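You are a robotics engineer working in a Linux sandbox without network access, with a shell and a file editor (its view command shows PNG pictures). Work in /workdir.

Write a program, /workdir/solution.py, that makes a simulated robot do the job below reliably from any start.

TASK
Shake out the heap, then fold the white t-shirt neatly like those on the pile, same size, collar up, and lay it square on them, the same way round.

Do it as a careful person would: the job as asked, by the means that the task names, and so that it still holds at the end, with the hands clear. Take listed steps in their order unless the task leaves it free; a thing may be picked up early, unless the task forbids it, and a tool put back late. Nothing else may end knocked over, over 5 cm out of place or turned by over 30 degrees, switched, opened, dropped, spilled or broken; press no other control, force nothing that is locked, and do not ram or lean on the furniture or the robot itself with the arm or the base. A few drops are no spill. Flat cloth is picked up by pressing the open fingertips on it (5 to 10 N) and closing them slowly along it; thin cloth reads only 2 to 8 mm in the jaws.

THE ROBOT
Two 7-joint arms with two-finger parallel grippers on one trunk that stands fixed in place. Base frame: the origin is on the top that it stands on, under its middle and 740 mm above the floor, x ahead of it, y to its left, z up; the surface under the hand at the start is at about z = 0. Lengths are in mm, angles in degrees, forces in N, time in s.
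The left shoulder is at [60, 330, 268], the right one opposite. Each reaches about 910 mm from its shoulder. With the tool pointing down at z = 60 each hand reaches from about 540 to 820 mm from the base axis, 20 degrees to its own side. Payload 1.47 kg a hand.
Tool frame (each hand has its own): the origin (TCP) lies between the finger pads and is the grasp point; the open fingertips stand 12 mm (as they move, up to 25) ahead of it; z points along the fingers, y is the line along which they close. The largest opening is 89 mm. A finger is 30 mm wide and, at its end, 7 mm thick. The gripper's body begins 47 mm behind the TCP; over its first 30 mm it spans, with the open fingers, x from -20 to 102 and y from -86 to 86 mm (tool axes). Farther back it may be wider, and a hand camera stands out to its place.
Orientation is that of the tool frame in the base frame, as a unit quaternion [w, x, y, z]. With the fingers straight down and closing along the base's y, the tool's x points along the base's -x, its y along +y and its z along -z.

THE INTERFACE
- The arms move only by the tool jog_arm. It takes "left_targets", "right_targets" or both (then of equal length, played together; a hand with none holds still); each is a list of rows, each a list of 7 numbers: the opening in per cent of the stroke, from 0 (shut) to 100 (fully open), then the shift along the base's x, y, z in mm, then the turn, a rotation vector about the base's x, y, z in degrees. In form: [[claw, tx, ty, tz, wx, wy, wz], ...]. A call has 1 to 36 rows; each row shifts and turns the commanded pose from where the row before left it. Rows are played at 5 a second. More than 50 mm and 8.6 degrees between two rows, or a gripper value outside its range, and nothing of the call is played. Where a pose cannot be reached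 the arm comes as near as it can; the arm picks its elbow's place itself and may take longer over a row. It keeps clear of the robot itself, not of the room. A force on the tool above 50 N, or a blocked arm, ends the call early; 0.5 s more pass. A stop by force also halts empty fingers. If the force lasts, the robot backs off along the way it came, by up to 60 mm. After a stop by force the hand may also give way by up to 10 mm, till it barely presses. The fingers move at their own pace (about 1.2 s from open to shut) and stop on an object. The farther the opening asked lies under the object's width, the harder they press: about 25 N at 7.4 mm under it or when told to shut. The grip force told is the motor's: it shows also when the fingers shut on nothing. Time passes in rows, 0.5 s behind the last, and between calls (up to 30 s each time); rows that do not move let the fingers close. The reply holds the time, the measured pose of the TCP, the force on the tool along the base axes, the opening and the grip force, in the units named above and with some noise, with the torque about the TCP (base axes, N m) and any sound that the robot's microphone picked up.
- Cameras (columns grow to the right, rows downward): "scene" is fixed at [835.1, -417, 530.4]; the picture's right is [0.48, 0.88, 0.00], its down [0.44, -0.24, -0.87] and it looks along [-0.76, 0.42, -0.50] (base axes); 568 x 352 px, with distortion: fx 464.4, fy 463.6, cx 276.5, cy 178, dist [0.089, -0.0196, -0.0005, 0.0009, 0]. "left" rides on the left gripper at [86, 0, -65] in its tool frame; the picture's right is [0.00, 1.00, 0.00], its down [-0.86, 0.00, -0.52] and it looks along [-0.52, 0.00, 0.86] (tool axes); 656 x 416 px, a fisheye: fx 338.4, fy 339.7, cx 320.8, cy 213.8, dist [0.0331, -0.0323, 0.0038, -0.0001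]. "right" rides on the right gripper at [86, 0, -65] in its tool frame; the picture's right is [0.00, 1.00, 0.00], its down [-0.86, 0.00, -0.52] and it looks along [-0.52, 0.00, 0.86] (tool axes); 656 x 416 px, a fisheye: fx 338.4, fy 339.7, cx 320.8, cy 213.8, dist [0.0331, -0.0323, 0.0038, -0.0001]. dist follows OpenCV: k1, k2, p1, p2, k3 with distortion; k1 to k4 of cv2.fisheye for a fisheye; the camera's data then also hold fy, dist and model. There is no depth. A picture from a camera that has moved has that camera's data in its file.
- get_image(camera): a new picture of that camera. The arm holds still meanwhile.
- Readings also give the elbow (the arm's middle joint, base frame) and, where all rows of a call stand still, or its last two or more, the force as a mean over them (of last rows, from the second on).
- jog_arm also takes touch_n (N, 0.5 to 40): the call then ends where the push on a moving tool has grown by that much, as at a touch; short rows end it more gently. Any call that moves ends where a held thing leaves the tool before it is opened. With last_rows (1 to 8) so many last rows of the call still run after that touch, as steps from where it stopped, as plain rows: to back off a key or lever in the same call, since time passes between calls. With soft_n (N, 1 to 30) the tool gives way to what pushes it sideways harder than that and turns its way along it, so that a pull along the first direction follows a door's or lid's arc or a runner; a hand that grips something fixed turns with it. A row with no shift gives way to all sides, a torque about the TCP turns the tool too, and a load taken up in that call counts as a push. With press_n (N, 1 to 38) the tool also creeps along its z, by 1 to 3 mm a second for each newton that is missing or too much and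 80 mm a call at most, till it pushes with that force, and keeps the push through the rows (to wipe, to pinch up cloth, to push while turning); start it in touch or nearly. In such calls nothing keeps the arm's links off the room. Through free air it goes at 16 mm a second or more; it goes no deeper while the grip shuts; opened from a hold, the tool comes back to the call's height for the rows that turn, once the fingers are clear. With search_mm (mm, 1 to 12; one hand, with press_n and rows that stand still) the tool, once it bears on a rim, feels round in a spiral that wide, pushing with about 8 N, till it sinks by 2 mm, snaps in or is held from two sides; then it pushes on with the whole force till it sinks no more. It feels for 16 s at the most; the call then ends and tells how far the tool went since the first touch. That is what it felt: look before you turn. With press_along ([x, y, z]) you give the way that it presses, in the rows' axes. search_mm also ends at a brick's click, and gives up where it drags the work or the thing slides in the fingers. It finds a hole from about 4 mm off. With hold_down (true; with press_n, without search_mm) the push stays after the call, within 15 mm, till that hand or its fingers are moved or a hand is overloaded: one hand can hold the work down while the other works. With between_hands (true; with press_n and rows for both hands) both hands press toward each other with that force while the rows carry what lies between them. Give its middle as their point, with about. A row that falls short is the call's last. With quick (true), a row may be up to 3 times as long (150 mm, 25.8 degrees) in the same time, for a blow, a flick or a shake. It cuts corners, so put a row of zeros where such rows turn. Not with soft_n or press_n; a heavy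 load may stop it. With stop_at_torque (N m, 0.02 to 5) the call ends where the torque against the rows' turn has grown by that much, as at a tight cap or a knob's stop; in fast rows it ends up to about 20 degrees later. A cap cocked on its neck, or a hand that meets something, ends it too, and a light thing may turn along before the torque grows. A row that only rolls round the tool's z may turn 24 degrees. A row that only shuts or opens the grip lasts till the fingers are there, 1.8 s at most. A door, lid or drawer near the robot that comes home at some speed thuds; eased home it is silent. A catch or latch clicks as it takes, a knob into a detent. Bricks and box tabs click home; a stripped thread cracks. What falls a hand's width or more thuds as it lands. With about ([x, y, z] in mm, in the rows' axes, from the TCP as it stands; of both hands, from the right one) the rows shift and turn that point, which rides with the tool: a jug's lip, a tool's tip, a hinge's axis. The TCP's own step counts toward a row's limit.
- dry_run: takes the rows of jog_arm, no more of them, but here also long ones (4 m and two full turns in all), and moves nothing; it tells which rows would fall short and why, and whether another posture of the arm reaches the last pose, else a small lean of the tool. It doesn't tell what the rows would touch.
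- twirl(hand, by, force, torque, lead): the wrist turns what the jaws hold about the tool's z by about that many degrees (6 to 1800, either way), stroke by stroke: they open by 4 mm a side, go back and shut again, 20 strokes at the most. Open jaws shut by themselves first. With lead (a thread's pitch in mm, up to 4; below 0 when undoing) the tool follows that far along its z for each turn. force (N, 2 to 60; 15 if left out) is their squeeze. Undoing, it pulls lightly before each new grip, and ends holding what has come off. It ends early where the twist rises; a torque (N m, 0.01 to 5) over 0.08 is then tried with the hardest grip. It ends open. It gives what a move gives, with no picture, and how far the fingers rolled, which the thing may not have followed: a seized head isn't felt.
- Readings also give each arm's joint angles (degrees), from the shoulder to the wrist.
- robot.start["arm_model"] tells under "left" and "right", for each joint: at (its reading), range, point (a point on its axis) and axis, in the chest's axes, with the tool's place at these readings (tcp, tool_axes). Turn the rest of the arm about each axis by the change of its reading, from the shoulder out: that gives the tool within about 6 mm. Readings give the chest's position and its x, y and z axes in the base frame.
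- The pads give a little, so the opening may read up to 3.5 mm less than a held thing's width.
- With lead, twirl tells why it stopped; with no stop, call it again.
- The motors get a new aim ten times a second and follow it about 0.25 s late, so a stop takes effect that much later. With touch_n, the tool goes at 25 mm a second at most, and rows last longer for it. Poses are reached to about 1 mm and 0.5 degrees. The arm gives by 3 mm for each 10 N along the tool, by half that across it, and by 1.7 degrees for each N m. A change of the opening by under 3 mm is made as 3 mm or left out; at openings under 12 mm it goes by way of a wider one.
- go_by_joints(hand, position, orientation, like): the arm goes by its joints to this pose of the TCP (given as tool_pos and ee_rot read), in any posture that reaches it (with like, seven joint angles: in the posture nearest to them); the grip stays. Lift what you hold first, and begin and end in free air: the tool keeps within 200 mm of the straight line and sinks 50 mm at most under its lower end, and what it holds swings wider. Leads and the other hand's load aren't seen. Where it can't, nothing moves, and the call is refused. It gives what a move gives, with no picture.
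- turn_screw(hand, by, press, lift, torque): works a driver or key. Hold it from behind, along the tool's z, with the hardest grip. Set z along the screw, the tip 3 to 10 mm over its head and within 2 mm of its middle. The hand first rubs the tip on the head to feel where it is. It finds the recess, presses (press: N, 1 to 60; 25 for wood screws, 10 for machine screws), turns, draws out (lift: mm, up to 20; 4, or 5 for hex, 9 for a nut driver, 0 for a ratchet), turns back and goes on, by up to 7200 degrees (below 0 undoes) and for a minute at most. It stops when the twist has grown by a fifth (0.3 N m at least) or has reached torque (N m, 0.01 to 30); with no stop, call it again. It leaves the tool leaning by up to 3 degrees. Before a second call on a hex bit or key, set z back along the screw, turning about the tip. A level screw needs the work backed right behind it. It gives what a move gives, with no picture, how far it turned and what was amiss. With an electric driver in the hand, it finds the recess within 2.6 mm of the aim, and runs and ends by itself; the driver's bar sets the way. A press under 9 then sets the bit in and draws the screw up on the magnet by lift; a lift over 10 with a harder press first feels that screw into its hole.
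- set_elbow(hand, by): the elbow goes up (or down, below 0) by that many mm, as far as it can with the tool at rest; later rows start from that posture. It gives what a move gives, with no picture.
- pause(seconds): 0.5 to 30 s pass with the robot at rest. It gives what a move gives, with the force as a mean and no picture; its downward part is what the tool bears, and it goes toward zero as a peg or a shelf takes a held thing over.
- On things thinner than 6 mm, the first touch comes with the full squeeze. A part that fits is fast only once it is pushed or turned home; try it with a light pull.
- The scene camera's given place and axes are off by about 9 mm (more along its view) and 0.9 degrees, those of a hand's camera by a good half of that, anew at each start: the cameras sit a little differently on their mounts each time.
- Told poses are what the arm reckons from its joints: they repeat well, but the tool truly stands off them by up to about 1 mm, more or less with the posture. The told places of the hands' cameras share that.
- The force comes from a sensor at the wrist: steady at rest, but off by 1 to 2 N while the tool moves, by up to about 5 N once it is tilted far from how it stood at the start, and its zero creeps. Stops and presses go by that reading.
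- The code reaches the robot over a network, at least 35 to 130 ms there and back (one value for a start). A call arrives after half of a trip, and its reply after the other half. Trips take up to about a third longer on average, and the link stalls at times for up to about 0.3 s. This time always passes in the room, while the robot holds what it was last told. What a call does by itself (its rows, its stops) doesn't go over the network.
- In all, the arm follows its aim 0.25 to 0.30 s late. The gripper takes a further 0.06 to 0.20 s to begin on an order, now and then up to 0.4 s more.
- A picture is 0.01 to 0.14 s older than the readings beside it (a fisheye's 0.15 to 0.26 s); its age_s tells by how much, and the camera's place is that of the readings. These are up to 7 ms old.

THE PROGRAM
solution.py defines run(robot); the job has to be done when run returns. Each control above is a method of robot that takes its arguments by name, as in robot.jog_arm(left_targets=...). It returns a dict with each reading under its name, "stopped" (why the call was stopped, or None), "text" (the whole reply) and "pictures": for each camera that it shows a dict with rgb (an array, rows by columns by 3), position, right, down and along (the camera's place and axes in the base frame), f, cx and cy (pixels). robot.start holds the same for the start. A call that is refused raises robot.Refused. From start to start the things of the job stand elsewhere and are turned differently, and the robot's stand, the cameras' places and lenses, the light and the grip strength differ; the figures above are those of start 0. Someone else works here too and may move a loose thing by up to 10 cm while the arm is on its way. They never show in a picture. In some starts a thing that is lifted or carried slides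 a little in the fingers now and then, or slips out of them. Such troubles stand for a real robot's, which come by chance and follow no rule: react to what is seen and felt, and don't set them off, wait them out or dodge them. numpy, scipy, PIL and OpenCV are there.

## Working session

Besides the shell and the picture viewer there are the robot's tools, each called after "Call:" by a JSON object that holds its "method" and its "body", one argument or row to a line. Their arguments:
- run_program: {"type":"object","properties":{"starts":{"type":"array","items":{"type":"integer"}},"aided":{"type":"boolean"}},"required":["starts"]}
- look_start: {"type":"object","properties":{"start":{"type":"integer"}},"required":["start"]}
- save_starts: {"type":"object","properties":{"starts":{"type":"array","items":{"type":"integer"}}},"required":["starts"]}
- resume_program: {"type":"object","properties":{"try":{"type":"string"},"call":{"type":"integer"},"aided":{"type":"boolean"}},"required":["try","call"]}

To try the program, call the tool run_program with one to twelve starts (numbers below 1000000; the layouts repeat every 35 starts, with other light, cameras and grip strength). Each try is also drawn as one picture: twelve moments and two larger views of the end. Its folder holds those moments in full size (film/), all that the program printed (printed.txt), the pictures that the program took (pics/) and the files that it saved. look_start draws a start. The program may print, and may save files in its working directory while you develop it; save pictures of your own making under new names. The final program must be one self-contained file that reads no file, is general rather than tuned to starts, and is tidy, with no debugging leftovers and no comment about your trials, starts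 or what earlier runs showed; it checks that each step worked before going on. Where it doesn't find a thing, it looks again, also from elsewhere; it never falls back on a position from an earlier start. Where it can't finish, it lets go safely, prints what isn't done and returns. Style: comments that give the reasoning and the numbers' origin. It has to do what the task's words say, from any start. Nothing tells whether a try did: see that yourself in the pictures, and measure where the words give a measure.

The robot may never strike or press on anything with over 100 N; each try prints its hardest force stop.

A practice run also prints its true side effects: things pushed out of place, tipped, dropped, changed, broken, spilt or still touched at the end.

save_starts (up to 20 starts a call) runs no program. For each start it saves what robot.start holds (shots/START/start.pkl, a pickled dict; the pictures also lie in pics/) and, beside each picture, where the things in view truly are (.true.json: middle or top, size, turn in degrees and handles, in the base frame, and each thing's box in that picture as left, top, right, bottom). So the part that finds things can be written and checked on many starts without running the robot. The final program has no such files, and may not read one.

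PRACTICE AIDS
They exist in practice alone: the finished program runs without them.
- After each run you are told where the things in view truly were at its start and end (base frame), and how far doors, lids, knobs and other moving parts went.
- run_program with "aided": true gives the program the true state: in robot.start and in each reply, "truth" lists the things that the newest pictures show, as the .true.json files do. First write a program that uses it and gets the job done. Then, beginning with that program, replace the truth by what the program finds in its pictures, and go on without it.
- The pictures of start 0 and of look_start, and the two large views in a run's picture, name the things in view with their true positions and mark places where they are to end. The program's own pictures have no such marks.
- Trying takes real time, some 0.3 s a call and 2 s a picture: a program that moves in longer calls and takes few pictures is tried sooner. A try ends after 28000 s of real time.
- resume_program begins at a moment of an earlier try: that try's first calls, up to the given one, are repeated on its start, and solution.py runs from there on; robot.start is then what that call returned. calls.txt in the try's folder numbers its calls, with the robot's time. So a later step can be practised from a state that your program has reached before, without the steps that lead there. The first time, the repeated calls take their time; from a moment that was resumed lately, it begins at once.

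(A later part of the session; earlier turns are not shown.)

```bash
cd /workdir; cat src/40*.py src/50*.py
```

```text
# ---------------------------------------------------------------- the arms, as a model
# A pose is [x, y, z, yaw, lean_x, lean_y]. At yaw 0 the jaws close along y and the camera
# sits on the -x side; the lean tips the fingers toward +x and +y by so many degrees.
# The hand leans about its fingertips, so x, y, z is the TCP's place only while it is upright.

SHOULDER = {"left": np.array([60.0, 330.0, 268.0]), "right": np.array([60.0, -330.0, 268.0])}
# Link lengths from robot.start["arm_model"]: shoulder to elbow, elbow to wrist, and from
# the wrist along and across the tool to the TCP. The wrist's roll axis stands 12.7 degrees
# off the line from the elbow.
UPPER_ARM, FOREARM, TOOL_ALONG, TOOL_ACROSS, FOREARM_KINK = 297.7, 351.2, 247.0, 76.0, 12.7
TIPS = 22.0                     # from the TCP to where the fingertips hold cloth
WRIST_RANGE = (148.0, 636.0)    # from the shoulder; the joints end at about 130 and 649
ROLL_RANGE = 160.0              # the last joint ends at 175
MAST_RADIUS = 40.0              # the post between the arms
# Balls that cover an arm. Those of the two long links are given along the link and toward
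# the outside of the elbow's bend, those of the hand in the tool's axes; the last is the radius.
UPPER_BALLS = np.array([[100, 18, 62], [205, 37, 52], [UPPER_ARM, 0, 62]])
FOREARM_BALLS = np.array([[70, 55, 50], [165, 42, 48], [260, 20, 48], [FOREARM, 0, 54]])
HAND_BALLS = np.array([[0, 0, -247, 50], [0, 0, -190, 46], [0, 0, -140, 46],    # flange, force sensor
                       [0, 36, -85, 42], [0, -36, -85, 42], [90, 0, -78, 36],   # body, camera
                       [0, 18, -5, 24], [0, -18, -5, 24]], float)               # half-open fingers
BALL_RADII = np.concatenate([balls[:, -1] for balls in (UPPER_BALLS, FOREARM_BALLS, HAND_BALLS)])
ARM_BALLS = len(UPPER_BALLS) + len(FOREARM_BALLS)
# How far apart the balls of the two arms must stay; the robot keeps wider of an upper arm.
BALLS_APART = np.add.outer(*[BALL_RADII + 30 * (np.arange(len(BALL_RADII)) < 2)] * 2)


def rotation(pose):
    pose = np.asarray(pose, float)
    zero = np.zeros_like(pose[..., 0])
    lean = Rotation.from_rotvec(np.stack([pose[..., 5], -pose[..., 4], zero], -1), degrees=True)
    yaw = Rotation.from_rotvec(np.stack([zero, zero, pose[..., 3]], -1), degrees=True)
    return lean * yaw * Rotation.from_quat([0, 1, 0, 0])


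def tcp_at(poses):
    return poses[..., :3] - TIPS * (rotation(poses).apply([0, 0, 1]) + [0, 0, 1])


def heading(hand, point):
    return angle_of(np.asarray(point)[..., :2] - SHOULDER[hand][:2])


def pose_of(hand, place, turned):
    """The inverse of `rotation`, for a TCP at this place."""
    tool = turned.apply([0, 0, 1])
    lean = unit(tool[:2]) * np.degrees(np.arccos(np.clip(-tool[2], -1, 1)))
    yaw = -angle_of((rotation([0, 0, 0, 0, *lean]).inv() * turned).apply([1, 0, 0]))
    middle = heading(hand, place - TOOL_ALONG * tool) + 180
    return np.array([*(place + TIPS * (tool + [0, 0, 1])), middle + wrap(yaw - middle), *lean])


def turn_between(first, second, axis):
    return np.degrees(np.arctan2(np.sum(np.cross(first, second) * axis, 1), np.sum(first * second, 1)))


def elbow_up(hand, poses):
    """Elbow and wrist for each pose when the elbow is at its highest, and the reach to spare."""
    camera_side, _, tool = rotation(poses).as_matrix().transpose(2, 0, 1)
    flange = tcp_at(poses) - TOOL_ALONG * tool - SHOULDER[hand]
    out = unit(flange * [1, 1, 0])
    side = np.cross(out, [0, 0, 1])
    across = unit(np.cross(side, tool))
    for _ in range(2):          # the wrist's offset turns with the forearm, so go round twice
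        wrist = flange - TOOL_ACROSS * across
        span, along = norm(wrist), unit(wrist)
        foot = np.clip((span ** 2 + UPPER_ARM ** 2 - FOREARM ** 2) / (2 * span), -UPPER_ARM, UPPER_ARM)
        rise = np.sqrt(UPPER_ARM ** 2 - foot ** 2)
        elbow = foot[:, None] * along + rise[:, None] * unit(np.cross(side, along))
        forearm = unit(wrist - elbow)
        roll_axis = forearm - np.tan(np.radians(FOREARM_KINK)) * np.cross(side, forearm)
        across = unit(unit(roll_axis - np.sum(roll_axis * tool, 1)[:, None] * tool) + 0.5 * across)
    roll = poses[:, 3] - 180 - angle_of(out)
    roll += wrap(turn_between(camera_side, across, tool) - roll)
    # The joints spin where the wrist is straight, or right over the shoulder.
    spare = np.minimum.reduce([span - WRIST_RANGE[0], WRIST_RANGE[1] - span, 3 * (ROLL_RANGE - np.abs(roll)),
                               3 * (turn_between(tool, roll_axis, side) - 12), np.sum(wrist * out, 1) - 80])
    return elbow + SHOULDER[hand], wrist + SHOULDER[hand], spare


def arm_balls(hand, poses, elbow, wrist):
    upper, fore = unit(elbow - SHOULDER[hand]), unit(wrist - elbow)
    hinge = unit(np.cross(upper, fore))
    return np.concatenate([
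        SHOULDER[hand] + UPPER_BALLS[:, :2] @ np.stack([upper, np.cross(upper, hinge)], 1),
        elbow[:, None] + FOREARM_BALLS[:, :2] @ np.stack([fore, np.cross(fore, hinge)], 1),
        tcp_at(poses)[:, None] + HAND_BALLS[:, :3] @ rotation(poses).inv().as_matrix()], 1)


def room_for(hand, poses, room, posture=None):
    """For each pose, the least gap (mm) of one arm to its own limits, the robot's fixed parts
    and the room; and its balls. The posture is (elbows, wrists, reach to spare)."""
    shape, poses = poses.shape[:-1], poses.reshape(-1, 6)
    elbow, wrist, spare = posture or elbow_up(hand, poses)
    balls = arm_balls(hand, poses, elbow, wrist)
    flat, height = balls[..., :2], balls[..., 2]
    gaps = [norm(flat) - MAST_RADIUS, room.gap(flat, height), room.over_pile(flat, height)]
    # The columns that carry the arms, with the margins that the robot itself keeps from them.
    own = np.hypot(norm(flat - SHOULDER[hand][:2]), np.maximum(height - SHOULDER[hand][2], 0)) - 68
    own[:, :ARM_BALLS] = np.inf         # the arm grows out of this one
    other = np.hypot(norm(flat - SHOULDER[OTHER[hand]][:2]), np.maximum(height - 380, 0))
    gaps += [own, other - np.interp(height, [100, 220], [68, 108])]
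    gap = (np.minimum.reduce(gaps) - BALL_RADII).min(1)
    over_table = (height - BALL_RADII)[:, :-2].min(1)
    gap = np.minimum.reduce([gap, spare + 7, over_table])
    return gap.reshape(shape), balls.reshape(*shape, len(BALL_RADII), 3)


def between(left, right):
    """The gap between two arms, given as their balls."""
    squares = ((left ** 2).sum(-1)[..., None] + (right ** 2).sum(-1)[..., None, :]
               - 2 * left @ np.swapaxes(right, -1, -2))
    return (np.sqrt(np.maximum(squares, 0)) - BALLS_APART).min((-2, -1))


def clearance(tracks, room, postures=None):
    """The least gap at each row of the hands' tracks; a track of one pose is a hand at rest."""
    gaps, balls = zip(*(room_for(hand, tracks[hand], room, postures and postures[hand]) for hand in HANDS))
    return np.minimum.reduce([between(*balls)] + [gap for gap in gaps if len(gap) > 1])


def eased(hand, poses, room):
    """The poses, leaning toward or away from the shoulder as little as gives the arm room."""
    eased_poses = np.array(poses, float)
    poses = eased_poses.reshape(-1, 6)
    tight = room_for(hand, poses, room)[0] < 20
    if tight.any():
        extra = np.arange(-54, 85, 6.0)
        tried = np.repeat(poses[tight, None], len(extra), 1)
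        tried[..., 4:] += extra[:, None] * way(heading(hand, tried))
        worth = np.minimum(room_for(hand, tried, room)[0], 20) - 0.3 * np.abs(extra)
        poses[tight] = tried[np.arange(len(tried)), worth.argmax(1)]
    return eased_poses


def yaws_for(hand, point, closing):
    """The hand's yaws that close the jaws along this direction."""
    middle = heading(hand, point) + 180
    off = wrap(closing - 90 - middle, 180)
    return [middle + k for k in (off, off - np.copysign(180, off)) if abs(k) < ROLL_RANGE]


def tracks_through(start, stops, step=46.0):
    """Rows for both hands from their start poses through the stops ({hand: pose} each)."""
    now = {hand: np.array(start[hand], float) for hand in HANDS}
    tracks = {hand: [now[hand]] for hand in HANDS}
    moved = {hand for stop in stops for hand in stop}
    for stop in stops:
        change = {hand: np.asarray(stop.get(hand, now[hand]), float) - now[hand] for hand in moved}
        # a row may shift by 50 mm and turn by 8.6 degrees, a quick one by three times that
        count = max(max(norm(d[:3]) / step, norm(d[3:]) / (7.5 if step < 50 else 24)) for d in change.values())
        count = max(1, int(np.ceil(count)))
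        for hand, d in change.items():
            tracks[hand] += [now[hand] + d * k / count for k in range(1, count + 1)]
            now[hand] = now[hand] + d
    return {hand: np.array(track) for hand, track in tracks.items()}


class Chain:
    """An arm's seven joints. It follows rows with the least motion of the joints, whereby its
    elbow strays from the highest place, which the plans assume."""

    def __init__(self, hand, model):
        self.hand, chest = hand, SHOULDER[hand] * [0, 0, 1]
        self.at, self.limits = np.array(model["at"], float), np.array(model["range"], float)
        self.points, self.axes = model["point"] + chest, unit(np.array(model["axis"], float))
        self.tcp, self.tool = model["tcp"] + chest, np.transpose(model["tool_axes"])

    def placed(self, angles):
        """The joints' points and axes, the TCP and the tool's axes at these joint angles."""
        turn, shift, points, axes = np.eye(3), np.zeros(3), [], []
        for point, axis, angle in zip(self.points, self.axes, np.radians(angles - self.at)):
            points.append(turn @ point + shift)
            axes.append(turn @ axis)
            turn = turn @ cv2.Rodrigues(axis * angle)[0]
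            shift = points[-1] - turn @ point
        return np.array(points), np.array(axes), turn @ self.tcp + shift, turn @ self.tool

    def toward(self, angles, pose, rounds=3, used=np.ones((7, 1))):
        """The nearest joint angles that reach a pose (Gauss-Newton; a radian counts as 200 mm)."""
        place, goal = tcp_at(pose), rotation(pose).as_matrix()
        for _ in range(rounds):
            points, axes, tcp, tool = self.placed(angles)
            error = np.append(place - tcp, 200 * cv2.Rodrigues(goal @ tool.T)[0])
            effect = used * np.hstack([np.cross(axes, tcp - points), 200 * axes])
            change = np.degrees(effect @ np.linalg.solve(effect.T @ effect + 100 * np.eye(6), error))
            angles = angles + change * 20 / max(20, np.abs(change).max())
        return angles

    def posture(self, series):
        """The elbows, wrists and room to the joints' ends for a series of joint angles.

        A third joint at 35 degrees counts as no room left, since from there on it strays fast."""
        points = np.array([self.placed(angles)[0] for angles in series])
        to_end = np.minimum(series - self.limits[:, 0], self.limits[:, 1] - series).min(1)
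        return points[:, 3], points[:, 5], np.minimum(3 * (to_end - 4), np.maximum(35 - np.abs(series[:, 2]), -10))

    def follow(self, angles, track):
        """The postures along a track of rows."""
        return self.posture(np.array(list(accumulate(track, self.toward, initial=angles))[1:]))

    def sweep(self, begin, end):
        """The poses and postures on the way from one set of joint angles to another."""
        series = np.linspace(begin, end, 3 + int(np.abs((end - begin)[:6]).max() / 7 + abs(end[6] - begin[6]) / 30))
        poses = [pose_of(self.hand, tcp, Rotation.from_matrix(tool)) for *_, tcp, tool in map(self.placed, series)]
        return np.array(poses), self.posture(series)

    def angles_for(self, pose, third=0.0):
        """The joint angles for a pose, given the third; with none, the elbow is at its highest."""
        out, mirror = heading(self.hand, pose), np.sign(SHOULDER[self.hand][1])
        guess = np.array([-mirror * out, -20, third, 110, 0, 70, mirror * (pose[3] - 180 - out)])
        return self.toward(guess, pose, 15, 1 - np.eye(7)[:, [2]])


# ---------------------------------------------------------------- moving
VIEW = {"left": np.array([340.0, 190, 630, 180, 28, 0]), "right": np.array([340.0, -190, 630, 180, 28, 0])}
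STILL = [0.0] * 6
STROKE = 89.0       # mm between the open fingers
FREE_AIR = 55.0     # a TCP this high has its fingertips over spread cloth


class Arms:
    """Plays planned poses as rows and keeps the newest readings."""

    def __init__(self, robot):
        self.robot, self.reading, self.room = robot, dict(robot.start), None
        self.claw = {hand: 100.0 for hand in HANDS}
        self.chains = {hand: Chain(hand, robot.start["arm_model"][hand]) for hand in HANDS}

    def call(self, control, **arguments):
        reply = getattr(self.robot, control)(**arguments)
        self.reading.update(reply)
        return reply

    def pose(self, hand):
        return pose_of(hand, np.array(self.reading[hand + "_tool_pos"], float),
                       Rotation.from_quat(np.roll(self.reading[hand + "_ee_rot"], -1)))

    def poses(self):
        return {hand: self.pose(hand) for hand in HANDS}

    def angles(self, hand):
        return np.array(self.reading[hand + "_joint angles"], float)

    def force(self, hand):
        return np.array(self.reading[hand + "_contact_force"], float)

    def holds(self, hand, least=1.0):
        """Pinched cloth reads 2 to 8 mm, a bunch of it a little more."""
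        return self.claw[hand] == 0 and least < self.reading[hand + "_width"] < 20

    def picture(self, hand):
        return self.call("get_image", camera=hand)["pictures"][hand]

    def jog(self, steps, **options):
        """Plays {hand: rows without the claw}."""
        for first in range(0, len(next(iter(steps.values()))), 36):
            targets = {hand + "_targets": [[float(k) for k in (self.claw[hand], *row)]
                                           for row in rows[first:first + 36]]
                       for hand, rows in steps.items()}
            reply = self.call("jog_arm", **targets, **options)
            if "left the tool" in (reply["stopped"] or ""):
                raise Slipped("the shirt slipped out of a hand")
            if reply["stopped"] or "out of reach" in reply["text"]:
                raise Trouble(f"a move ended early ({reply['stopped'] or 'out of reach'})")

    def set_claws(self, hands, claw, **options):
        self.claw.update({hand: claw for hand in hands})
        self.jog({hand: [STILL] for hand in hands}, **options)

    def move(self, stops, step=46.0):
        """Goes through the stops by rows, halting to reset the elbows before they stray into anything.

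        That takes free air, so the way back up from a low end is looked at as well."""
        moving, start, least, quick = list(stops[-1]), self.poses(), 0, step > 50
        rows = len(tracks_through(start, stops, step)[moving[0]]) - 1
        back_up = {hand: eased(hand, [*pose[:2], max(pose[2], HOVER), *pose[3:]], self.room) for hand, pose in stops[-1].items()}
        tracks = tracks_through(start, [*stops, back_up], step)
        while rows:
            wanted = np.minimum(clearance(tracks, self.room), 15) - 10
            if least:
                self.reset_elbows(tracks, wanted)
            gaps = clearance(tracks, self.room, self.postures(tracks))
            tight = np.flatnonzero(gaps < wanted)
            halts = [k for k in range(least, 1 if quick else rows) if all(tracks[hand][k, 2] > FREE_AIR for hand in moving)]
            count = max((k for k in halts if k < tight[0]), default=halts[0]) if halts and len(tight) else rows
            rows, least = rows - count, 2
            if gaps[:count + 1].min() < min(gaps[0], 0) - 20:
                raise Trouble("an arm would touch something")
            steps = {}
            for hand in moving:
                track, tracks[hand] = tracks[hand][:count + 1], tracks[hand][count:]
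                steps[hand] = [[*(tcp_at(b) - tcp_at(a)), *(rotation(b) * rotation(a).inv()).as_rotvec(degrees=True)]
                               for a, b in zip(track, track[1:])]
            self.jog(steps, quick=quick)

    def postures(self, tracks):
        return {hand: self.chains[hand].follow(self.angles(hand), tracks[hand]) for hand in HANDS}

    def reset_elbows(self, tracks, wanted):
        """Swings the elbows to where the coming rows, most of all the next ones, get the wanted gaps."""
        def lack(postures):
            return np.maximum(wanted - clearance(tracks, self.room, postures), 0) @ 0.85 ** np.arange(len(wanted))

        for hand in HANDS:
            chain, pose, postures = self.chains[hand], self.pose(hand), self.postures(tracks)
            lacks = {}
            for third in (0, -12, 12, -24, 24):
                angles = chain.angles_for(pose, third)
                swing, posture = chain.sweep(self.angles(hand), angles)
                lacks[third] = (lack({**postures, hand: chain.follow(angles, tracks[hand])})
                                - 2 * min(room_for(hand, swing, self.room, posture)[0].min(), 0))
            if pose[2] > FREE_AIR and min(lacks.values()) < 0.7 * lack(postures):
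                with suppress(self.robot.Refused):
                    self.go_by_joints(hand, pose, min(lacks, key=lacks.get))

    def go_by_joints(self, hand, pose, third=0.0):
        reply = self.call("go_by_joints", hand=hand, position=tcp_at(pose).tolist(),
                          orientation=np.roll(rotation(pose).as_quat(), 1).tolist(),
                          like=self.chains[hand].angles_for(pose, third).tolist())
        if reply["stopped"]:
            raise Trouble(f"a move ended early ({reply['stopped']})")

    def travel(self, goal):
        """Takes the hands through free air to {hand: pose}, where their elbows are on top."""
        refused = []
        for attempt in range(6):
            moves = route(self.chains, {hand: self.angles(hand) for hand in HANDS}, self.poses(), goal,
                          self.room, refused)
            try:
                for hand, pose in moves or []:
                    self.go_by_joints(hand, pose)
                if moves is not None:
                    return
            except self.robot.Refused:
                refused.append(np.append(self.pose(hand), pose))
            if moves is None or attempt % 2:
                self.back_off()
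        raise Trouble("no clear way for the arms")

    def back_off(self):
        """Shifts each hand a little, level or upward, to where its arm has the most room."""
        shifts = np.array([[*(80 * way(a)), rise, 0, 0, 0] for a in range(0, 360, 30) for rise in (0, 60)])
        for hand in HANDS:
            poses = self.poses()
            ends = poses[hand] + shifts
            gaps = [clearance({**{other: pose[None] for other, pose in poses.items()},
                               hand: np.linspace(poses[hand], end, 4)}, self.room) for end in ends]
            best = np.argmax([gap[1:].min() + gap[-1] for gap in gaps])
            if gaps[best][0] < min(gaps[best][-1], 60):
                with suppress(Trouble):
                    self.move([{hand: ends[best]}])

    def rise(self, hands):
        """Takes those of the hands that are low straight up, clear of the cloth."""
        low = {hand: pose for hand, pose in self.poses().items() if hand in hands and pose[2] < HOVER + 20}
        if low:
            self.move([{hand: eased(hand, [*pose[:2], max(pose[2] + 60, HOVER), *pose[3:]], self.room)
                        for hand, pose in low.items()}])

    def take_view_posture(self):
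        """The arms start with the last joint at its end; this puts it in mid range."""
        for order in (HANDS, HANDS[::-1]):
            with suppress(self.robot.Refused):
                for hand in order:
                    self.go_by_joints(hand, VIEW[hand])
                return
        raise GiveUp("the arms cannot be raised for a look at the table")
```

```bash
cd /workdir; cat src/45*.py
```

```text
# ---------------------------------------------------------------- planning
FINGER = 25.0           # the shut fingertips stand this far under the TCP
PINCH_HEIGHT = 42.0     # of the TCP over flat cloth, before it feels down to it
HOVER = 130.0           # of the TCP while an empty hand passes over cloth
SAFE_GAP = 5.0          # the balls are fuller than the links, so a small gap between them will do
LEAST_GAP = -3.0        # and where there is no other way, they may overlap by this much
AMPLE_GAP = 25.0        # more room than this is not sought
# The tilts that a hand may have while it pinches, and afterwards.
TILTS = [(0, 0), *((side * first, side * later) for side in (1, -1) for first, later in ((14, 14), (14, 28), (28, 28)))]

# A place to pinch: the direction along which the jaws close, the height of what the cloth
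# lies on, by how many degrees the closing direction may be off, and by how many the hand
# leans so that the finger on that side is the lower one.
Spot = namedtuple("Spot", "point closing ground skews dip", defaults=(0.0, (0, -25, 25), 0))
# `over` and `start` hold a pose for each hand: before it goes down to the cloth, and after.
# `swing` is the number of stops, from the fifth on, that have to be played in one row each.
Plan = namedtuple("Plan", "worth over start stops swing", defaults=(0,))


def rests(hand, room):
    """High poses out of the other arm's way, on several headings from the shoulder."""
    side = np.sign(SHOULDER[hand][1])
    poses = np.array([[*(SHOULDER[hand][:2] + 320 * way(side * a)), 520, 180 + side * a, *(5 * way(side * a))]
                      for a in (0, -15, 20, 45, -35, 70)])
    return poses[room_for(hand, poses, room)[0] > SAFE_GAP]


def detours(hand, begin, goal, room):
    """Poses by way of which a hand may go: on the straight line, and above or inward of its ends."""
    poses = [*np.linspace(begin, goal, 4)[1:3]]
    for pose in (begin, goal):
        poses += [[*pose[:2], max(pose[2], 330), *pose[3:]],
                  [*(pose[:2] + [400, 0]) / 2, max(pose[2], 200), pose[3], 0, 0]]
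    poses = eased(hand, poses, room)
    return poses[room_for(hand, poses, room)[0] > 0]


def route(chains, angles, begin, goal, room, refused):
    """Moves by the joints, [(hand, pose)], that take the hands in turn from their poses to their
    goals, if need be by way of detours and rests. An A* search; gives None without a way."""
    poses = {hand: [begin[hand], goal[hand], *rests(hand, room), *detours(hand, begin[hand], goal[hand], room)]
             for hand in HANDS}
    places = {hand: [angles[hand]] + [chains[hand].angles_for(pose) for pose in poses[hand][1:]] for hand in HANDS}
    there = {hand: np.abs(goal[hand] - begin[hand]).max() < 3 for hand in HANDS}

    def seconds(hand, a, b):
        return 0 if a == b or there[hand] and (a, b) == (0, 1) else 1 + np.abs(places[hand][a] - places[hand][b]).max() / 50

    @cache
    def swept(hand, a, b):
        track, posture = chains[hand].sweep(places[hand][a], places[hand][b])
        gaps, balls = room_for(hand, track, room, posture)
        # go_by_joints would seek another way if this one strayed 200 mm or sank by 50.
        strays = norm(track[:, :3] - np.linspace(track[0, :3], track[-1, :3], len(track)))
        lowest = min(track[0, 2], track[-1, 2])
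        return np.minimum.reduce([gaps, 190 - strays, track[:, 2] - max(lowest - 45, min(lowest, HOVER) - 20)]), balls

    queue, seen = [(0, 0, (0, 0), ())], set()
    while queue:
        _, cost, state, moves = heappop(queue)
        if not any(seconds(hand, k, 1) for hand, k in zip(HANDS, state)):
            return [(hand, poses[hand][k]) for hand, k in moves]
        if state not in seen:
            seen.add(state)
            for side, hand in enumerate(HANDS):
                standing = swept(OTHER[hand], state[1 - side], state[1 - side])[1][:1]
                for k in range(1, len(poses[hand])):
                    gaps, balls = swept(hand, state[side], k)
                    gaps = np.minimum(gaps, between(balls, standing))
                    lack = min(AMPLE_GAP, gaps[0], gaps[-1] if k == 1 else np.inf) - gaps.min()
                    ends = np.append(poses[hand][state[side]], poses[hand][k])
                    if gaps.min() > min(0, gaps[0]) - 12 and all(norm(ends - other) > 10 for other in refused):
                        after = (k, state[1]) if side == 0 else (state[0], k)
                        spent = cost + seconds(hand, state[side], k) + (max(lack, 0) / 8) ** 2
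                        left = sum(seconds(other, j, 1) for other, j in zip(HANDS, after))
                        heappush(queue, (spent + left, spent, after, (*moves, (hand, k))))
    return None


def ways_for(hand, spot, path, aside, room, tilts, skews):
    """The ways in which a hand can pinch a spot and follow a path: costs and stops for each.

    A hand may tilt about its line of closing, since both fingertips then still touch. A path's
    rows are poses, with the yaw counted from the pinch's, and the share of tilt and dip that stays."""
    options = np.reshape([(skew, *tilt, yaw) for skew in skews for tilt in tilts
                          for yaw in yaws_for(hand, spot.point, spot.closing + skew)], (-1, 4))
    rows = np.array([[*(spot.point + aside), spot.ground + HOVER, 0, 0, 0, 1],
                     [*spot.point, spot.ground + PINCH_HEIGHT, 0, 0, 0, 1], *path], float)
    skew, first, later, yaw = options.T[..., None]
    tilt, closing = np.where(np.arange(len(rows)) < 2, first, later), spot.closing + skew + rows[:, 3]
    stops = np.repeat(rows[None, :, :6], len(options), 0)
    stops[..., 3] += yaw
    stops[..., 4:] += rows[:, 6:] * (tilt[..., None] * way(closing + 90) - spot.dip * way(closing))
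    costs = np.abs(options - [0, 0, 0, 180 + heading(hand, spot.point)]) @ [0.3, 0, 0.4, 0.02]
    costs += np.maximum(np.abs(first[:, 0]) - 14, 0)        # more tilted, only a corner of each finger takes cloth
    clear = room_for(hand, stops[:, 1], room)[0] > LEAST_GAP
    wanted, costs = stops[clear], costs[clear]
    stops = eased(hand, wanted, room)
    stops[:, 1] = wanted[:, 1]
    # Any other lean twists the cloth in the fingers.
    costs += 0.15 * norm(stops - wanted).max(1) + 0.3 * np.maximum(norm(stops[..., 4:]).max(1) - 35, 0)
    for pose in room.shunned:
        costs += 20 * (norm(stops - pose).min(1) < 20)
    return costs, stops


def plan_for(tasks, room):
    """The best plan for {hand: (spot, path)}, or None. A hand without a task gets out of the way."""
    count = 2 + len(next(iter(tasks.values()))[1])
    rows = np.linspace(0, count - 1, 4 * count - 3)
    blend = np.maximum(0, 1 - np.abs(rows[:, None] - np.arange(count)))     # from stops to rows
    best = None
    for plain in (True, False):         # upright hands first; most often they will do
        ways = []
        for hand in HANDS:
            if hand in tasks:
                spot, path = tasks[hand]
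                # go_by_joints does not take the hands as near to each other as rows do.
                aside = spot.point - np.mean([other.point for other, _ in tasks.values()], 0)
                aside = 15 * unit(aside) * (norm(aside) < 120)
                costs, stops = ways_for(hand, spot, path, aside, room, *((TILTS[:1], (0,)) if plain else (TILTS, spot.skews)))
            else:
                stops = np.repeat(rests(hand, room)[:, None], count, 1)
                costs = 0.1 * np.arange(len(stops))
            gaps, balls = room_for(hand, blend @ stops, room)
            gaps = gaps.min(1) if hand in tasks else np.full(len(stops), AMPLE_GAP)
            clear = gaps > LEAST_GAP
            ways.append((costs[clear], stops[clear], gaps[clear], balls[clear].astype(np.float32)))
            if not clear.any():
                break
        else:
            costs, stops, gaps, balls = zip(*ways)
            gap = np.minimum(between(balls[0][:, None], balls[1][None]).min(-1) - 4, np.minimum.outer(*gaps))
            worth = np.interp(gap, [LEAST_GAP, SAFE_GAP, AMPLE_GAP], [-20, SAFE_GAP, AMPLE_GAP], -np.inf) - np.add.outer(*costs)
            chosen = np.unravel_index(worth.argmax(), worth.shape)
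            if worth[chosen] > (best.worth if best else -np.inf):
                poses = {hand: options[k] for hand, options, k in zip(HANDS, stops, chosen)}
                best = Plan(worth[chosen], {hand: poses[hand][0] for hand in HANDS},
                            {hand: poses[hand][1] for hand in tasks},
                            [{hand: poses[hand][k] for hand in tasks} for k in range(2, count)])
        if best and best.worth > 10:
            break
    return best


def best_of(plans):
    return max((plan for plan in plans if plan), key=lambda plan: plan.worth, default=None)


def costing(plan, cost):
    return plan and plan._replace(worth=plan.worth - cost)


def best_laying(frames, planner, count=6):
    """Weighs room for the cloth against room for the arms; gives (plan, frame) or None."""
    tried = ((spare, planner(frame), frame) for spare, frame in frames)
    found = list(islice((item for item in tried if item[1]), count))
    return max(found, key=lambda item: 0.5 * min(item[0], 25) + item[1].worth)[1:] if found else None


def oblong(half_width, near, far):
    return [(half_width, -near), (half_width, -far), (-half_width, -far), (-half_width, -near)]


def layings(pinched, lying, hanging, room):
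    """Where cloth may be laid, the roomiest first: [(room in mm, frame)].

    A frame's origin is where the hands end and its v the way they drag. In it are given the
    points to be pinched next, the cloth's outline, and where it hangs before it touches."""
    origins = GRID[::8, ::8][room.workable[::8, ::8] > -10]
    # Points so close together that no corner of the pile fits between them.
    lying = [*np.concatenate([np.linspace(a, b, int(norm(b - a) / 50) + 1, endpoint=False)
                              for a, b in zip(np.array(lying), np.roll(lying, 1, 0))]), np.mean(lying, 0)]
    found = []
    for angle in range(0, 360, 10):
        turned = Frame([0, 0], angle)
        spare = np.min([weight * sample(layer, origins[:, None] + turned.at(*np.transpose(points))).min(1)
                        for layer, points, weight in ((room.workable, pinched, 1), (room.free, lying, 1),
                                                      (room.airy, hanging, 2))], 0)
        chosen = []
        for k in np.argsort(-spare)[:150]:
            if spare[k] > -25 and len(chosen) < 6 and all(norm(origins[k] - origins[j]) > 30 for j in chosen):
                chosen.append(k)
        found += [(spare[k], Frame(origins[k], angle)) for k in chosen]
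    return sorted(found, key=lambda item: -item[0])


def descent(hang, run_up=50.0):
    """(v, height) of the hands that lay hanging cloth down, ending at v = 0.

    Going forward as far as down lays the cloth without slack. The start is flatter, so that
    the lower end is already dragged as it touches and cannot tuck under."""
    top = hang + FINGER
    return [(-hang - run_up, top + 10 + run_up / 2), (-hang + 60, top - 45), (-0.45 * hang, 0.47 * hang + FINGER),
            (-45, 65), (0, FINGER + 6)]


HEM_SPAN = 2 * HALF_BODY - 32       # between the hands, when they hold the hem's corners
HEM_OUT = 18.0  # the hem comes to lie this far beyond where the hands end
LIFTED = 3      # so many stops of a laying bring the cloth to where it hangs ready


def lifting(begin, frame, hang, ground=0.0):
    """(point, share of the turn, height) of the stops that lift cloth from a ground this high
    and lay it along a frame."""
    (first, top), *down = descent(hang)
    ready = frame.at(0, first)
    return [(begin, 0, ground + 150), ((begin + ready) / 2, 0.5, max(0.8 * top, min(top, 330))), (ready, 1, top),
            *((frame.at(0, v), 1, height) for v, height in down)]


def two_handed(spots, frame, side, stages, room):
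    """Takes two spots, the left hand's first, and ends with that hand on this side of the frame.

    The hands turn with the line between them, so nothing twists. A stage is (that line's middle,
    share of the turn, height, its length, how far the hands lean ahead, share of their tilt)."""
    # The arms cannot cross, so the line from the right hand to the left one stays within
    # 125 degrees of +y.
    before, after = (wrap(angle - 90) for angle in (angle_of(spots[0].point - spots[1].point), frame.angle + 90 * side))
    if max(abs(before), abs(after)) > 125:
        return None
    turn = after - before
    return plan_for({hand: (spot, [[*(middle + half * span * way(90 + before + share * turn)), height, share * turn,
                                    *(-lean * frame.along), tilt] for middle, share, height, span, lean, tilt in stages])
                     for hand, spot, half in zip(HANDS, spots, (0.5, -0.5))}, room)


def laying_plan(spots, span, hang, frame, room, sides=(1, -1)):
    """Lifts the cloth by two spots, stretches it to a span and lays it along a frame."""
    left, right = (spot.point for spot in spots)
    stages = lifting((left + right) / 2, frame, hang)
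    stages = [(middle, share, height, apart, 0, 1 - share)
              for part, apart in ((stages[:LIFTED], min(norm(left - right), span)), (stages[LIFTED - 1:], span))
              for middle, share, height in part]
    return best_of(two_handed(spots, frame, side, stages, room) for side in sides)


def dragging_plan(hand, spot, hang, frame, room):
    """Lifts the cloth by one spot and draws it out along the frame, the pinched tip ahead."""
    stages = lifting(spot.point, frame, hang, spot.ground)
    turn = wrap(frame.angle - spot.closing, 180)
    return plan_for({hand: (spot, [[*point, height, share * turn, 0, 0, 1 - share]
                                   for point, share, height in stages])}, room)


def turning_plan(spots, landings, room, lean=20):
    """Two hands turn an edge over, in an arc about the line midway to where it lands."""
    paths = []
    for spot, landing in zip(spots, landings):
        move = landing - spot.point
        paths.append([[*(spot.point + share * move), FINGER + 8 + rise * norm(move) / 2, 0,
                       *(-tilt * lean * unit(move)), 1]
                      for share, rise, tilt in ((0.03, 0.2, 0), (0.2, 0.6, 0), (0.5, 0.8, 0.3),
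                                                (0.8, 0.5, 0.7), (1, 0.06, 1))])
    return best_of(plan_for(dict(zip(hands, zip(spots, paths))), room) for hands in (HANDS, HANDS[::-1]))


def flap_plan(shirt, side, places, folds, room):
    """Folds one side in. `places` are the (|u|, v) to pinch, `folds` the |u| of the fold there."""
    return turning_plan([Spot(shirt.at(side * u, v), shirt.angle + 90) for u, v in places],
                        [shirt.at(side * (2 * fold - u), v) for (u, v), fold in zip(places, folds)], room)


def halving_plan(shirt, places, reach, room):
    """Folds the hem's half over. `places` are the (u, v) to pinch; they land at `reach` - v, and a
    little farther apart, so that the hem does not sag."""
    return turning_plan([Spot(shirt.at(u, v), shirt.angle + 180, 0, (0, -20, 20), 10) for u, v in places],
                        [shirt.at(u + 4 * np.sign(u), reach - v) for u, v in places], room)


def ease_of_folding(shirt, room):
    """The worth of the hardest of the steps that follow, for a shirt that lies in this frame."""
    def plans():
        yield halving_plan(shirt, [(-83, 7), (83, 7)], SHIRT_LENGTH + OVERSHOOT, room)
        for side in (1, -1):
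            yield flap_plan(shirt, side, [(200, 360), (HALF_BODY - 8, 20)], (107, 116), room)
        yield best_rolling(Packet(Frame(shirt.at(0, 360), shirt.angle), length=246, reach=260), room)

    worths = [plan.worth for plan in takewhile(bool, plans())]
    return min(worths) if len(worths) == 4 else -np.inf


def folding_places(room):
    """Where the shirt can be laid out by its hem and then be folded, the best first:
    [(worth, frame of that laying, the sides of it on which the left hand can be)]."""
    places = []
    pinched = [(side * u, -v) for side in (1, -1) for u, v in ((HALF_BODY - 8, 20), (200, 360))]
    for spare, frame in layings(np.add(pinched, [0, HEM_OUT]), SHIRT * [1, -1] + [0, HEM_OUT], curtain(SHIRT_LENGTH), room):
        if sum(frame.angle == other.angle for _, other, _ in places) < 2 and len(places) < 24:
            corners = hem_at(frame)
            sides = [side for side in (1, -1)
                     if laying_plan(corners[::side], HEM_SPAN, SHIRT_LENGTH, frame, room, [side])]
            ease = ease_of_folding(Frame(frame.at(0, HEM_OUT), frame.angle + 180), room) if sides else -np.inf
            if ease > -np.inf:
                places.append((ease + 0.4 * min(spare, 25), frame, sides))
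    return sorted(places, key=lambda place: -place[0])


def hem_at(frame):
    """The spots at the hem's corners, once the hem is laid in this frame."""
    return [Spot(frame.at(side * HEM_SPAN / 2, 0), frame.angle) for side in (1, -1)]


def curtain(hang):
    """Where the shirt hangs between two hands before it is laid."""
    return [(u, descent(hang)[0][0]) for u in np.linspace(-170, 170, 5)]


def hand_orders(spots, room):
    """The orders (left, right) in which the two hands can take two spots."""
    return [pair for pair in (spots, spots[::-1])
            if plan_for({hand: (spot, []) for hand, spot in zip(HANDS, pair)}, room)]


def same_face_side(pair, body):
    """The side of a laying's frame on which the left hand keeps the same face up.

    `body` is the direction in which the cloth now extends from the pair of spots."""
    return int(np.sign(wrap(body - angle_of(pair[0].point - pair[1].point))))


def hem_laying(spots, body, turn_over, places, room):
    """The best (plan, frame, whether it turns the shirt over) that lays the shirt out for folding.

    `turn_over` is true, false, or None if it may be either."""
    found = []
    pairs = hand_orders(spots, room)
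    for worth, frame, sides in places:
        for pair, side in product(pairs, sides):
            turns = side != same_face_side(pair, body)
            plan = turn_over in (None, turns) and laying_plan(pair, HEM_SPAN, SHIRT_LENGTH, frame, room, [side])
            if plan:
                found.append((worth + 0.3 * plan.worth, (plan, frame, turns)))
        if len(found) > 2:
            break
    return max(found, key=lambda item: item[0])[1] if found else None


def hem_shifting(spots, body, turn_over, places, room):
    """Like hem_laying, but a laying of the lower part only, from which hem_laying can go on.

    As the arms cannot cross, turning the shirt over mostly needs the hands to swap corners."""
    hang = 280      # enough for the hem to be recognized again
    pairs = hand_orders(spots, room)
    frames = layings([(-160, 0), (160, 0)], oblong(170, 100, 220), curtain(hang), room)
    for _, frame in sorted(frames, key=lambda item: abs(wrap(item[1].angle - 90, 180)) + 0.2 * abs(item[1].origin[1])
                           - min(item[0], 30)):
        for pair, side in product(pairs, (1, -1)):
            plan = laying_plan(pair, HEM_SPAN, hang, frame, room, [side])
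            turns = side != same_face_side(pair, body)
            left_to_turn = None if turn_over is None else turn_over != turns
            if plan and hem_laying(hem_at(frame), frame.angle + 180, left_to_turn, places, room):
                return plan, frame, turns
    return None


# The shirt once it is folded: its frame (at its middle, v toward the collar), its size, the v of
# the inner fingers that take its open end, and how wide (mm) the jaws are open for that. The
# sizes given here serve for plans made ahead.
Packet = namedtuple("Packet", "frame width length reach holds gape", defaults=(206.0, 236.0, 250.0, (62.0, 62.0), 60.0))
OVERSHOOT = 12.0     # the hem is laid this far beyond the collar; rolling over takes it back
GRIP_IN = 18.0      # from a side of the folded shirt to the middle of the fingers at its corner
# Hanging, the folded shirt curves so that its fold lands 40 mm beyond the hands. These strokes,
# one a row, match its period of 0.8 s and swing the fold out to 100 mm.
UNSWUNG, SWING = 40, (35, 70, 35, 0)


def corners_of(packet):
    return packet.frame.at(np.array([-1, 1, 1, -1]) * packet.width / 2, np.array([-1, -1, 1, 1]) * packet.length / 2)


def rolling_plan(packet, back, room):
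    """Turns the folded shirt over by its fold: drags it back this far, then leads the fold over
    the open end. Gives the plan and the shirt afterwards.

    The open end just brushes the table as it flips. With more of it lying there, that would
    be tucked under; hanging free, the folded-in sides would open."""
    frame, fold = packet.frame, 13 - packet.length / 2
    spots = [Spot(frame.at(side * (packet.width / 2 - GRIP_IN), fold), frame.angle + 180, 6, (0, -12, 12), 10) for side in (1, -1)]
    high = packet.reach
    arc = [(back - 30, 80, 0), (0, high - 80, 0), (100, high - 30, 5), (170, high - 15, 15), (240, high - 30, 20),
           (high + 120, 90, 25), (high + 170, 41, 25)]
    arc = [(v - back, height, lean) for v, height, lean in arc]
    rolled = Packet(Frame(frame.at(0, fold + arc[-1][0] - 95), frame.angle + 180))
    if sample(room.free, [*corners_of(rolled), *(corners_of(packet)[:2] - back * frame.along)]).min() < 0:
        return None, rolled
    paths = [[[*(spot.point + v * frame.along), height, 0, *(-lean * frame.along), 1] for v, height, lean in arc]
             for spot in spots]
    return best_of(plan_for(dict(zip(hands, zip(spots, paths))), room) for hands in (HANDS, HANDS[::-1])), rolled


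def best_rolling(packet, room):
    """The roll that does best, counting the way to the pile from where it ends."""
    plans = []
    for back in (210, 290, 140):
        plan, rolled = rolling_plan(packet, back, room)
        if plan and all(plan.worth > other.worth for other in plans):
            onward = stacking_plan(rolled, room) or staging_plan(rolled, room, 6)[0]
            plans += [plan._replace(worth=min(plan.worth, onward.worth))] if onward else []
    return best_of(plans)


def carrying_plan(packet, goal, room, onto=0.0, throw=15):
    """Lifts the folded shirt by the corners of its open end and lays it in another frame.

    So both ends of each folded-in side are held, and it hangs as a closed pouch. The outer
    fingers dip to the table, or they would pass over the lowest layers. The hands stay `throw`
    short of where the fold is to lie."""
    frame, half = packet.frame, packet.width / 2 - GRIP_IN
    points = frame.at([half, -half], np.array(packet.holds) + packet.gape / 2)
    ground = PILE_TOP * (sample(room.off_pile, points).min() < 10)
    spots = [Spot(point, frame.angle, ground + 6, (0, -10, 10), 4 if ground else 12) for point in points]
    hang = packet.length / 2 + np.mean(packet.holds)
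    span, top = norm(points[0] - points[1]) + 2, hang + 40
    # (distance from the fold, height, lean). Going down, the hands keep the shirt taut, and at
    # last they tip back, so that the collar does not curl under.
    laying = [(throw, top, 0), *((throw + stroke, top, 0) for stroke in SWING if throw > UNSWUNG),
              (max(throw, 0.37 * hang), hang - 40, 0), (max(throw + 30, 0.68 * hang), hang - 70, 0),
              (hang - 22, 60, -10), (hang - 2, 28, -25), (hang, 8, -30)]
    laying = [(goal.at(0, out - packet.length / 2 - 3), 1, onto + FINGER + height, span, tipped, 1)
              for out, height, tipped in laying]
    begin, high = points.mean(0) - 15 * frame.along, max(ground, onto) + FINGER + top - 20
    # The way bows out round the nearer shoulder; close to that, its elbow would go far back.
    shoulder = SHOULDER[room.pile.hand][:2]
    (near, first), (far, last) = ((norm(end - shoulder), angle_of(end - shoulder)) for end in (begin, laying[0][0]))
    stages = [(shoulder + (near + share * (far - near)) * way(first + share * (last - first)), share, high, span, 0, 1)
              for share in (0, 1 / 3, 2 / 3)] + laying
    askew = Frame(goal.origin, goal.angle + angle_of(points[0] - points[1]) - frame.angle - 90)    # as the corners are
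    plan = best_of(two_handed(spots[::side], askew, side, stages, room) for side in (1, -1))
    return plan and plan._replace(swing=len(SWING) + 2 if throw > UNSWUNG else 0)


def stations(room):
    """Where the folded shirt may be put down on its way, about as the pile lies; the best first."""
    outline = corners_of(Packet(Frame([0, -90], 90)))
    frames = layings(outline[2:], outline, [(0, -200)], room)
    frames.sort(key=lambda item: 0.3 * abs(wrap(item[1].angle - room.pile.frame.angle))
                + 0.05 * abs(item[1].origin[1]) - min(item[0], 50))
    chosen = {}
    for _, frame in frames:     # one for each direction
        chosen.setdefault(frame.angle, Frame(frame.at(0, -90), frame.angle))
    return list(chosen.values())


def landings(room):
    """The best ways to lay the shirt on the pile: [(cost, frame, throw)].

    Where the farther hand barely reaches, the shirt is swung out and laid a little nearer to it."""
    pile, far = room.pile.frame, SHOULDER[OTHER[room.pile.hand]][:2]
    options = [(1.5 * shift + cost, Frame(pile.origin + shift * unit(far - pile.origin), pile.angle), throw)
               for shift, (throw, cost) in product((0, 6, 12), ((15, 0), (38, 4), (65, 10), (90, 16), (110, 26)))]
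    # Nearly level, a hand reaches 920 mm at the most.
    options = [(cost, frame, throw) for cost, frame, throw in sorted(options, key=lambda option: option[0])
               if norm(frame.at([-85, 85], throw - 118) - far).min() < 920]
    for start in room.stations[:8]:
        found = []
        for option in options:
            if all(option[0] < AMPLE_GAP - 20 - worth for worth, _ in found) or len(found) < 3:
                plan = carrying_plan(Packet(start), option[1], room, PILE_TOP + 10, option[2])
                found += [(plan.worth - option[0], option)] if plan else []
        if found:
            return [option for _, option in sorted(found, key=lambda item: -item[0])[:3]]
    return []


def stacking_plan(packet, room):
    return best_of(costing(carrying_plan(packet, frame, room, PILE_TOP + 10, throw), cost - room.landings[0][0])
                   for cost, frame, throw in room.landings)


def staging_plan(packet, room, tries=40):
    """Carries the shirt to a place on the table from which it gets to the pile; that second pinch
    counts as much as no room at all for an arm."""
    for frame in room.stations[:tries]:
        plan = carrying_plan(packet, frame, room)
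        onward = plan and stacking_plan(Packet(frame), room)
        if onward:
            return plan._replace(worth=min(plan.worth, onward.worth) - AMPLE_GAP), frame
    return None, None
```

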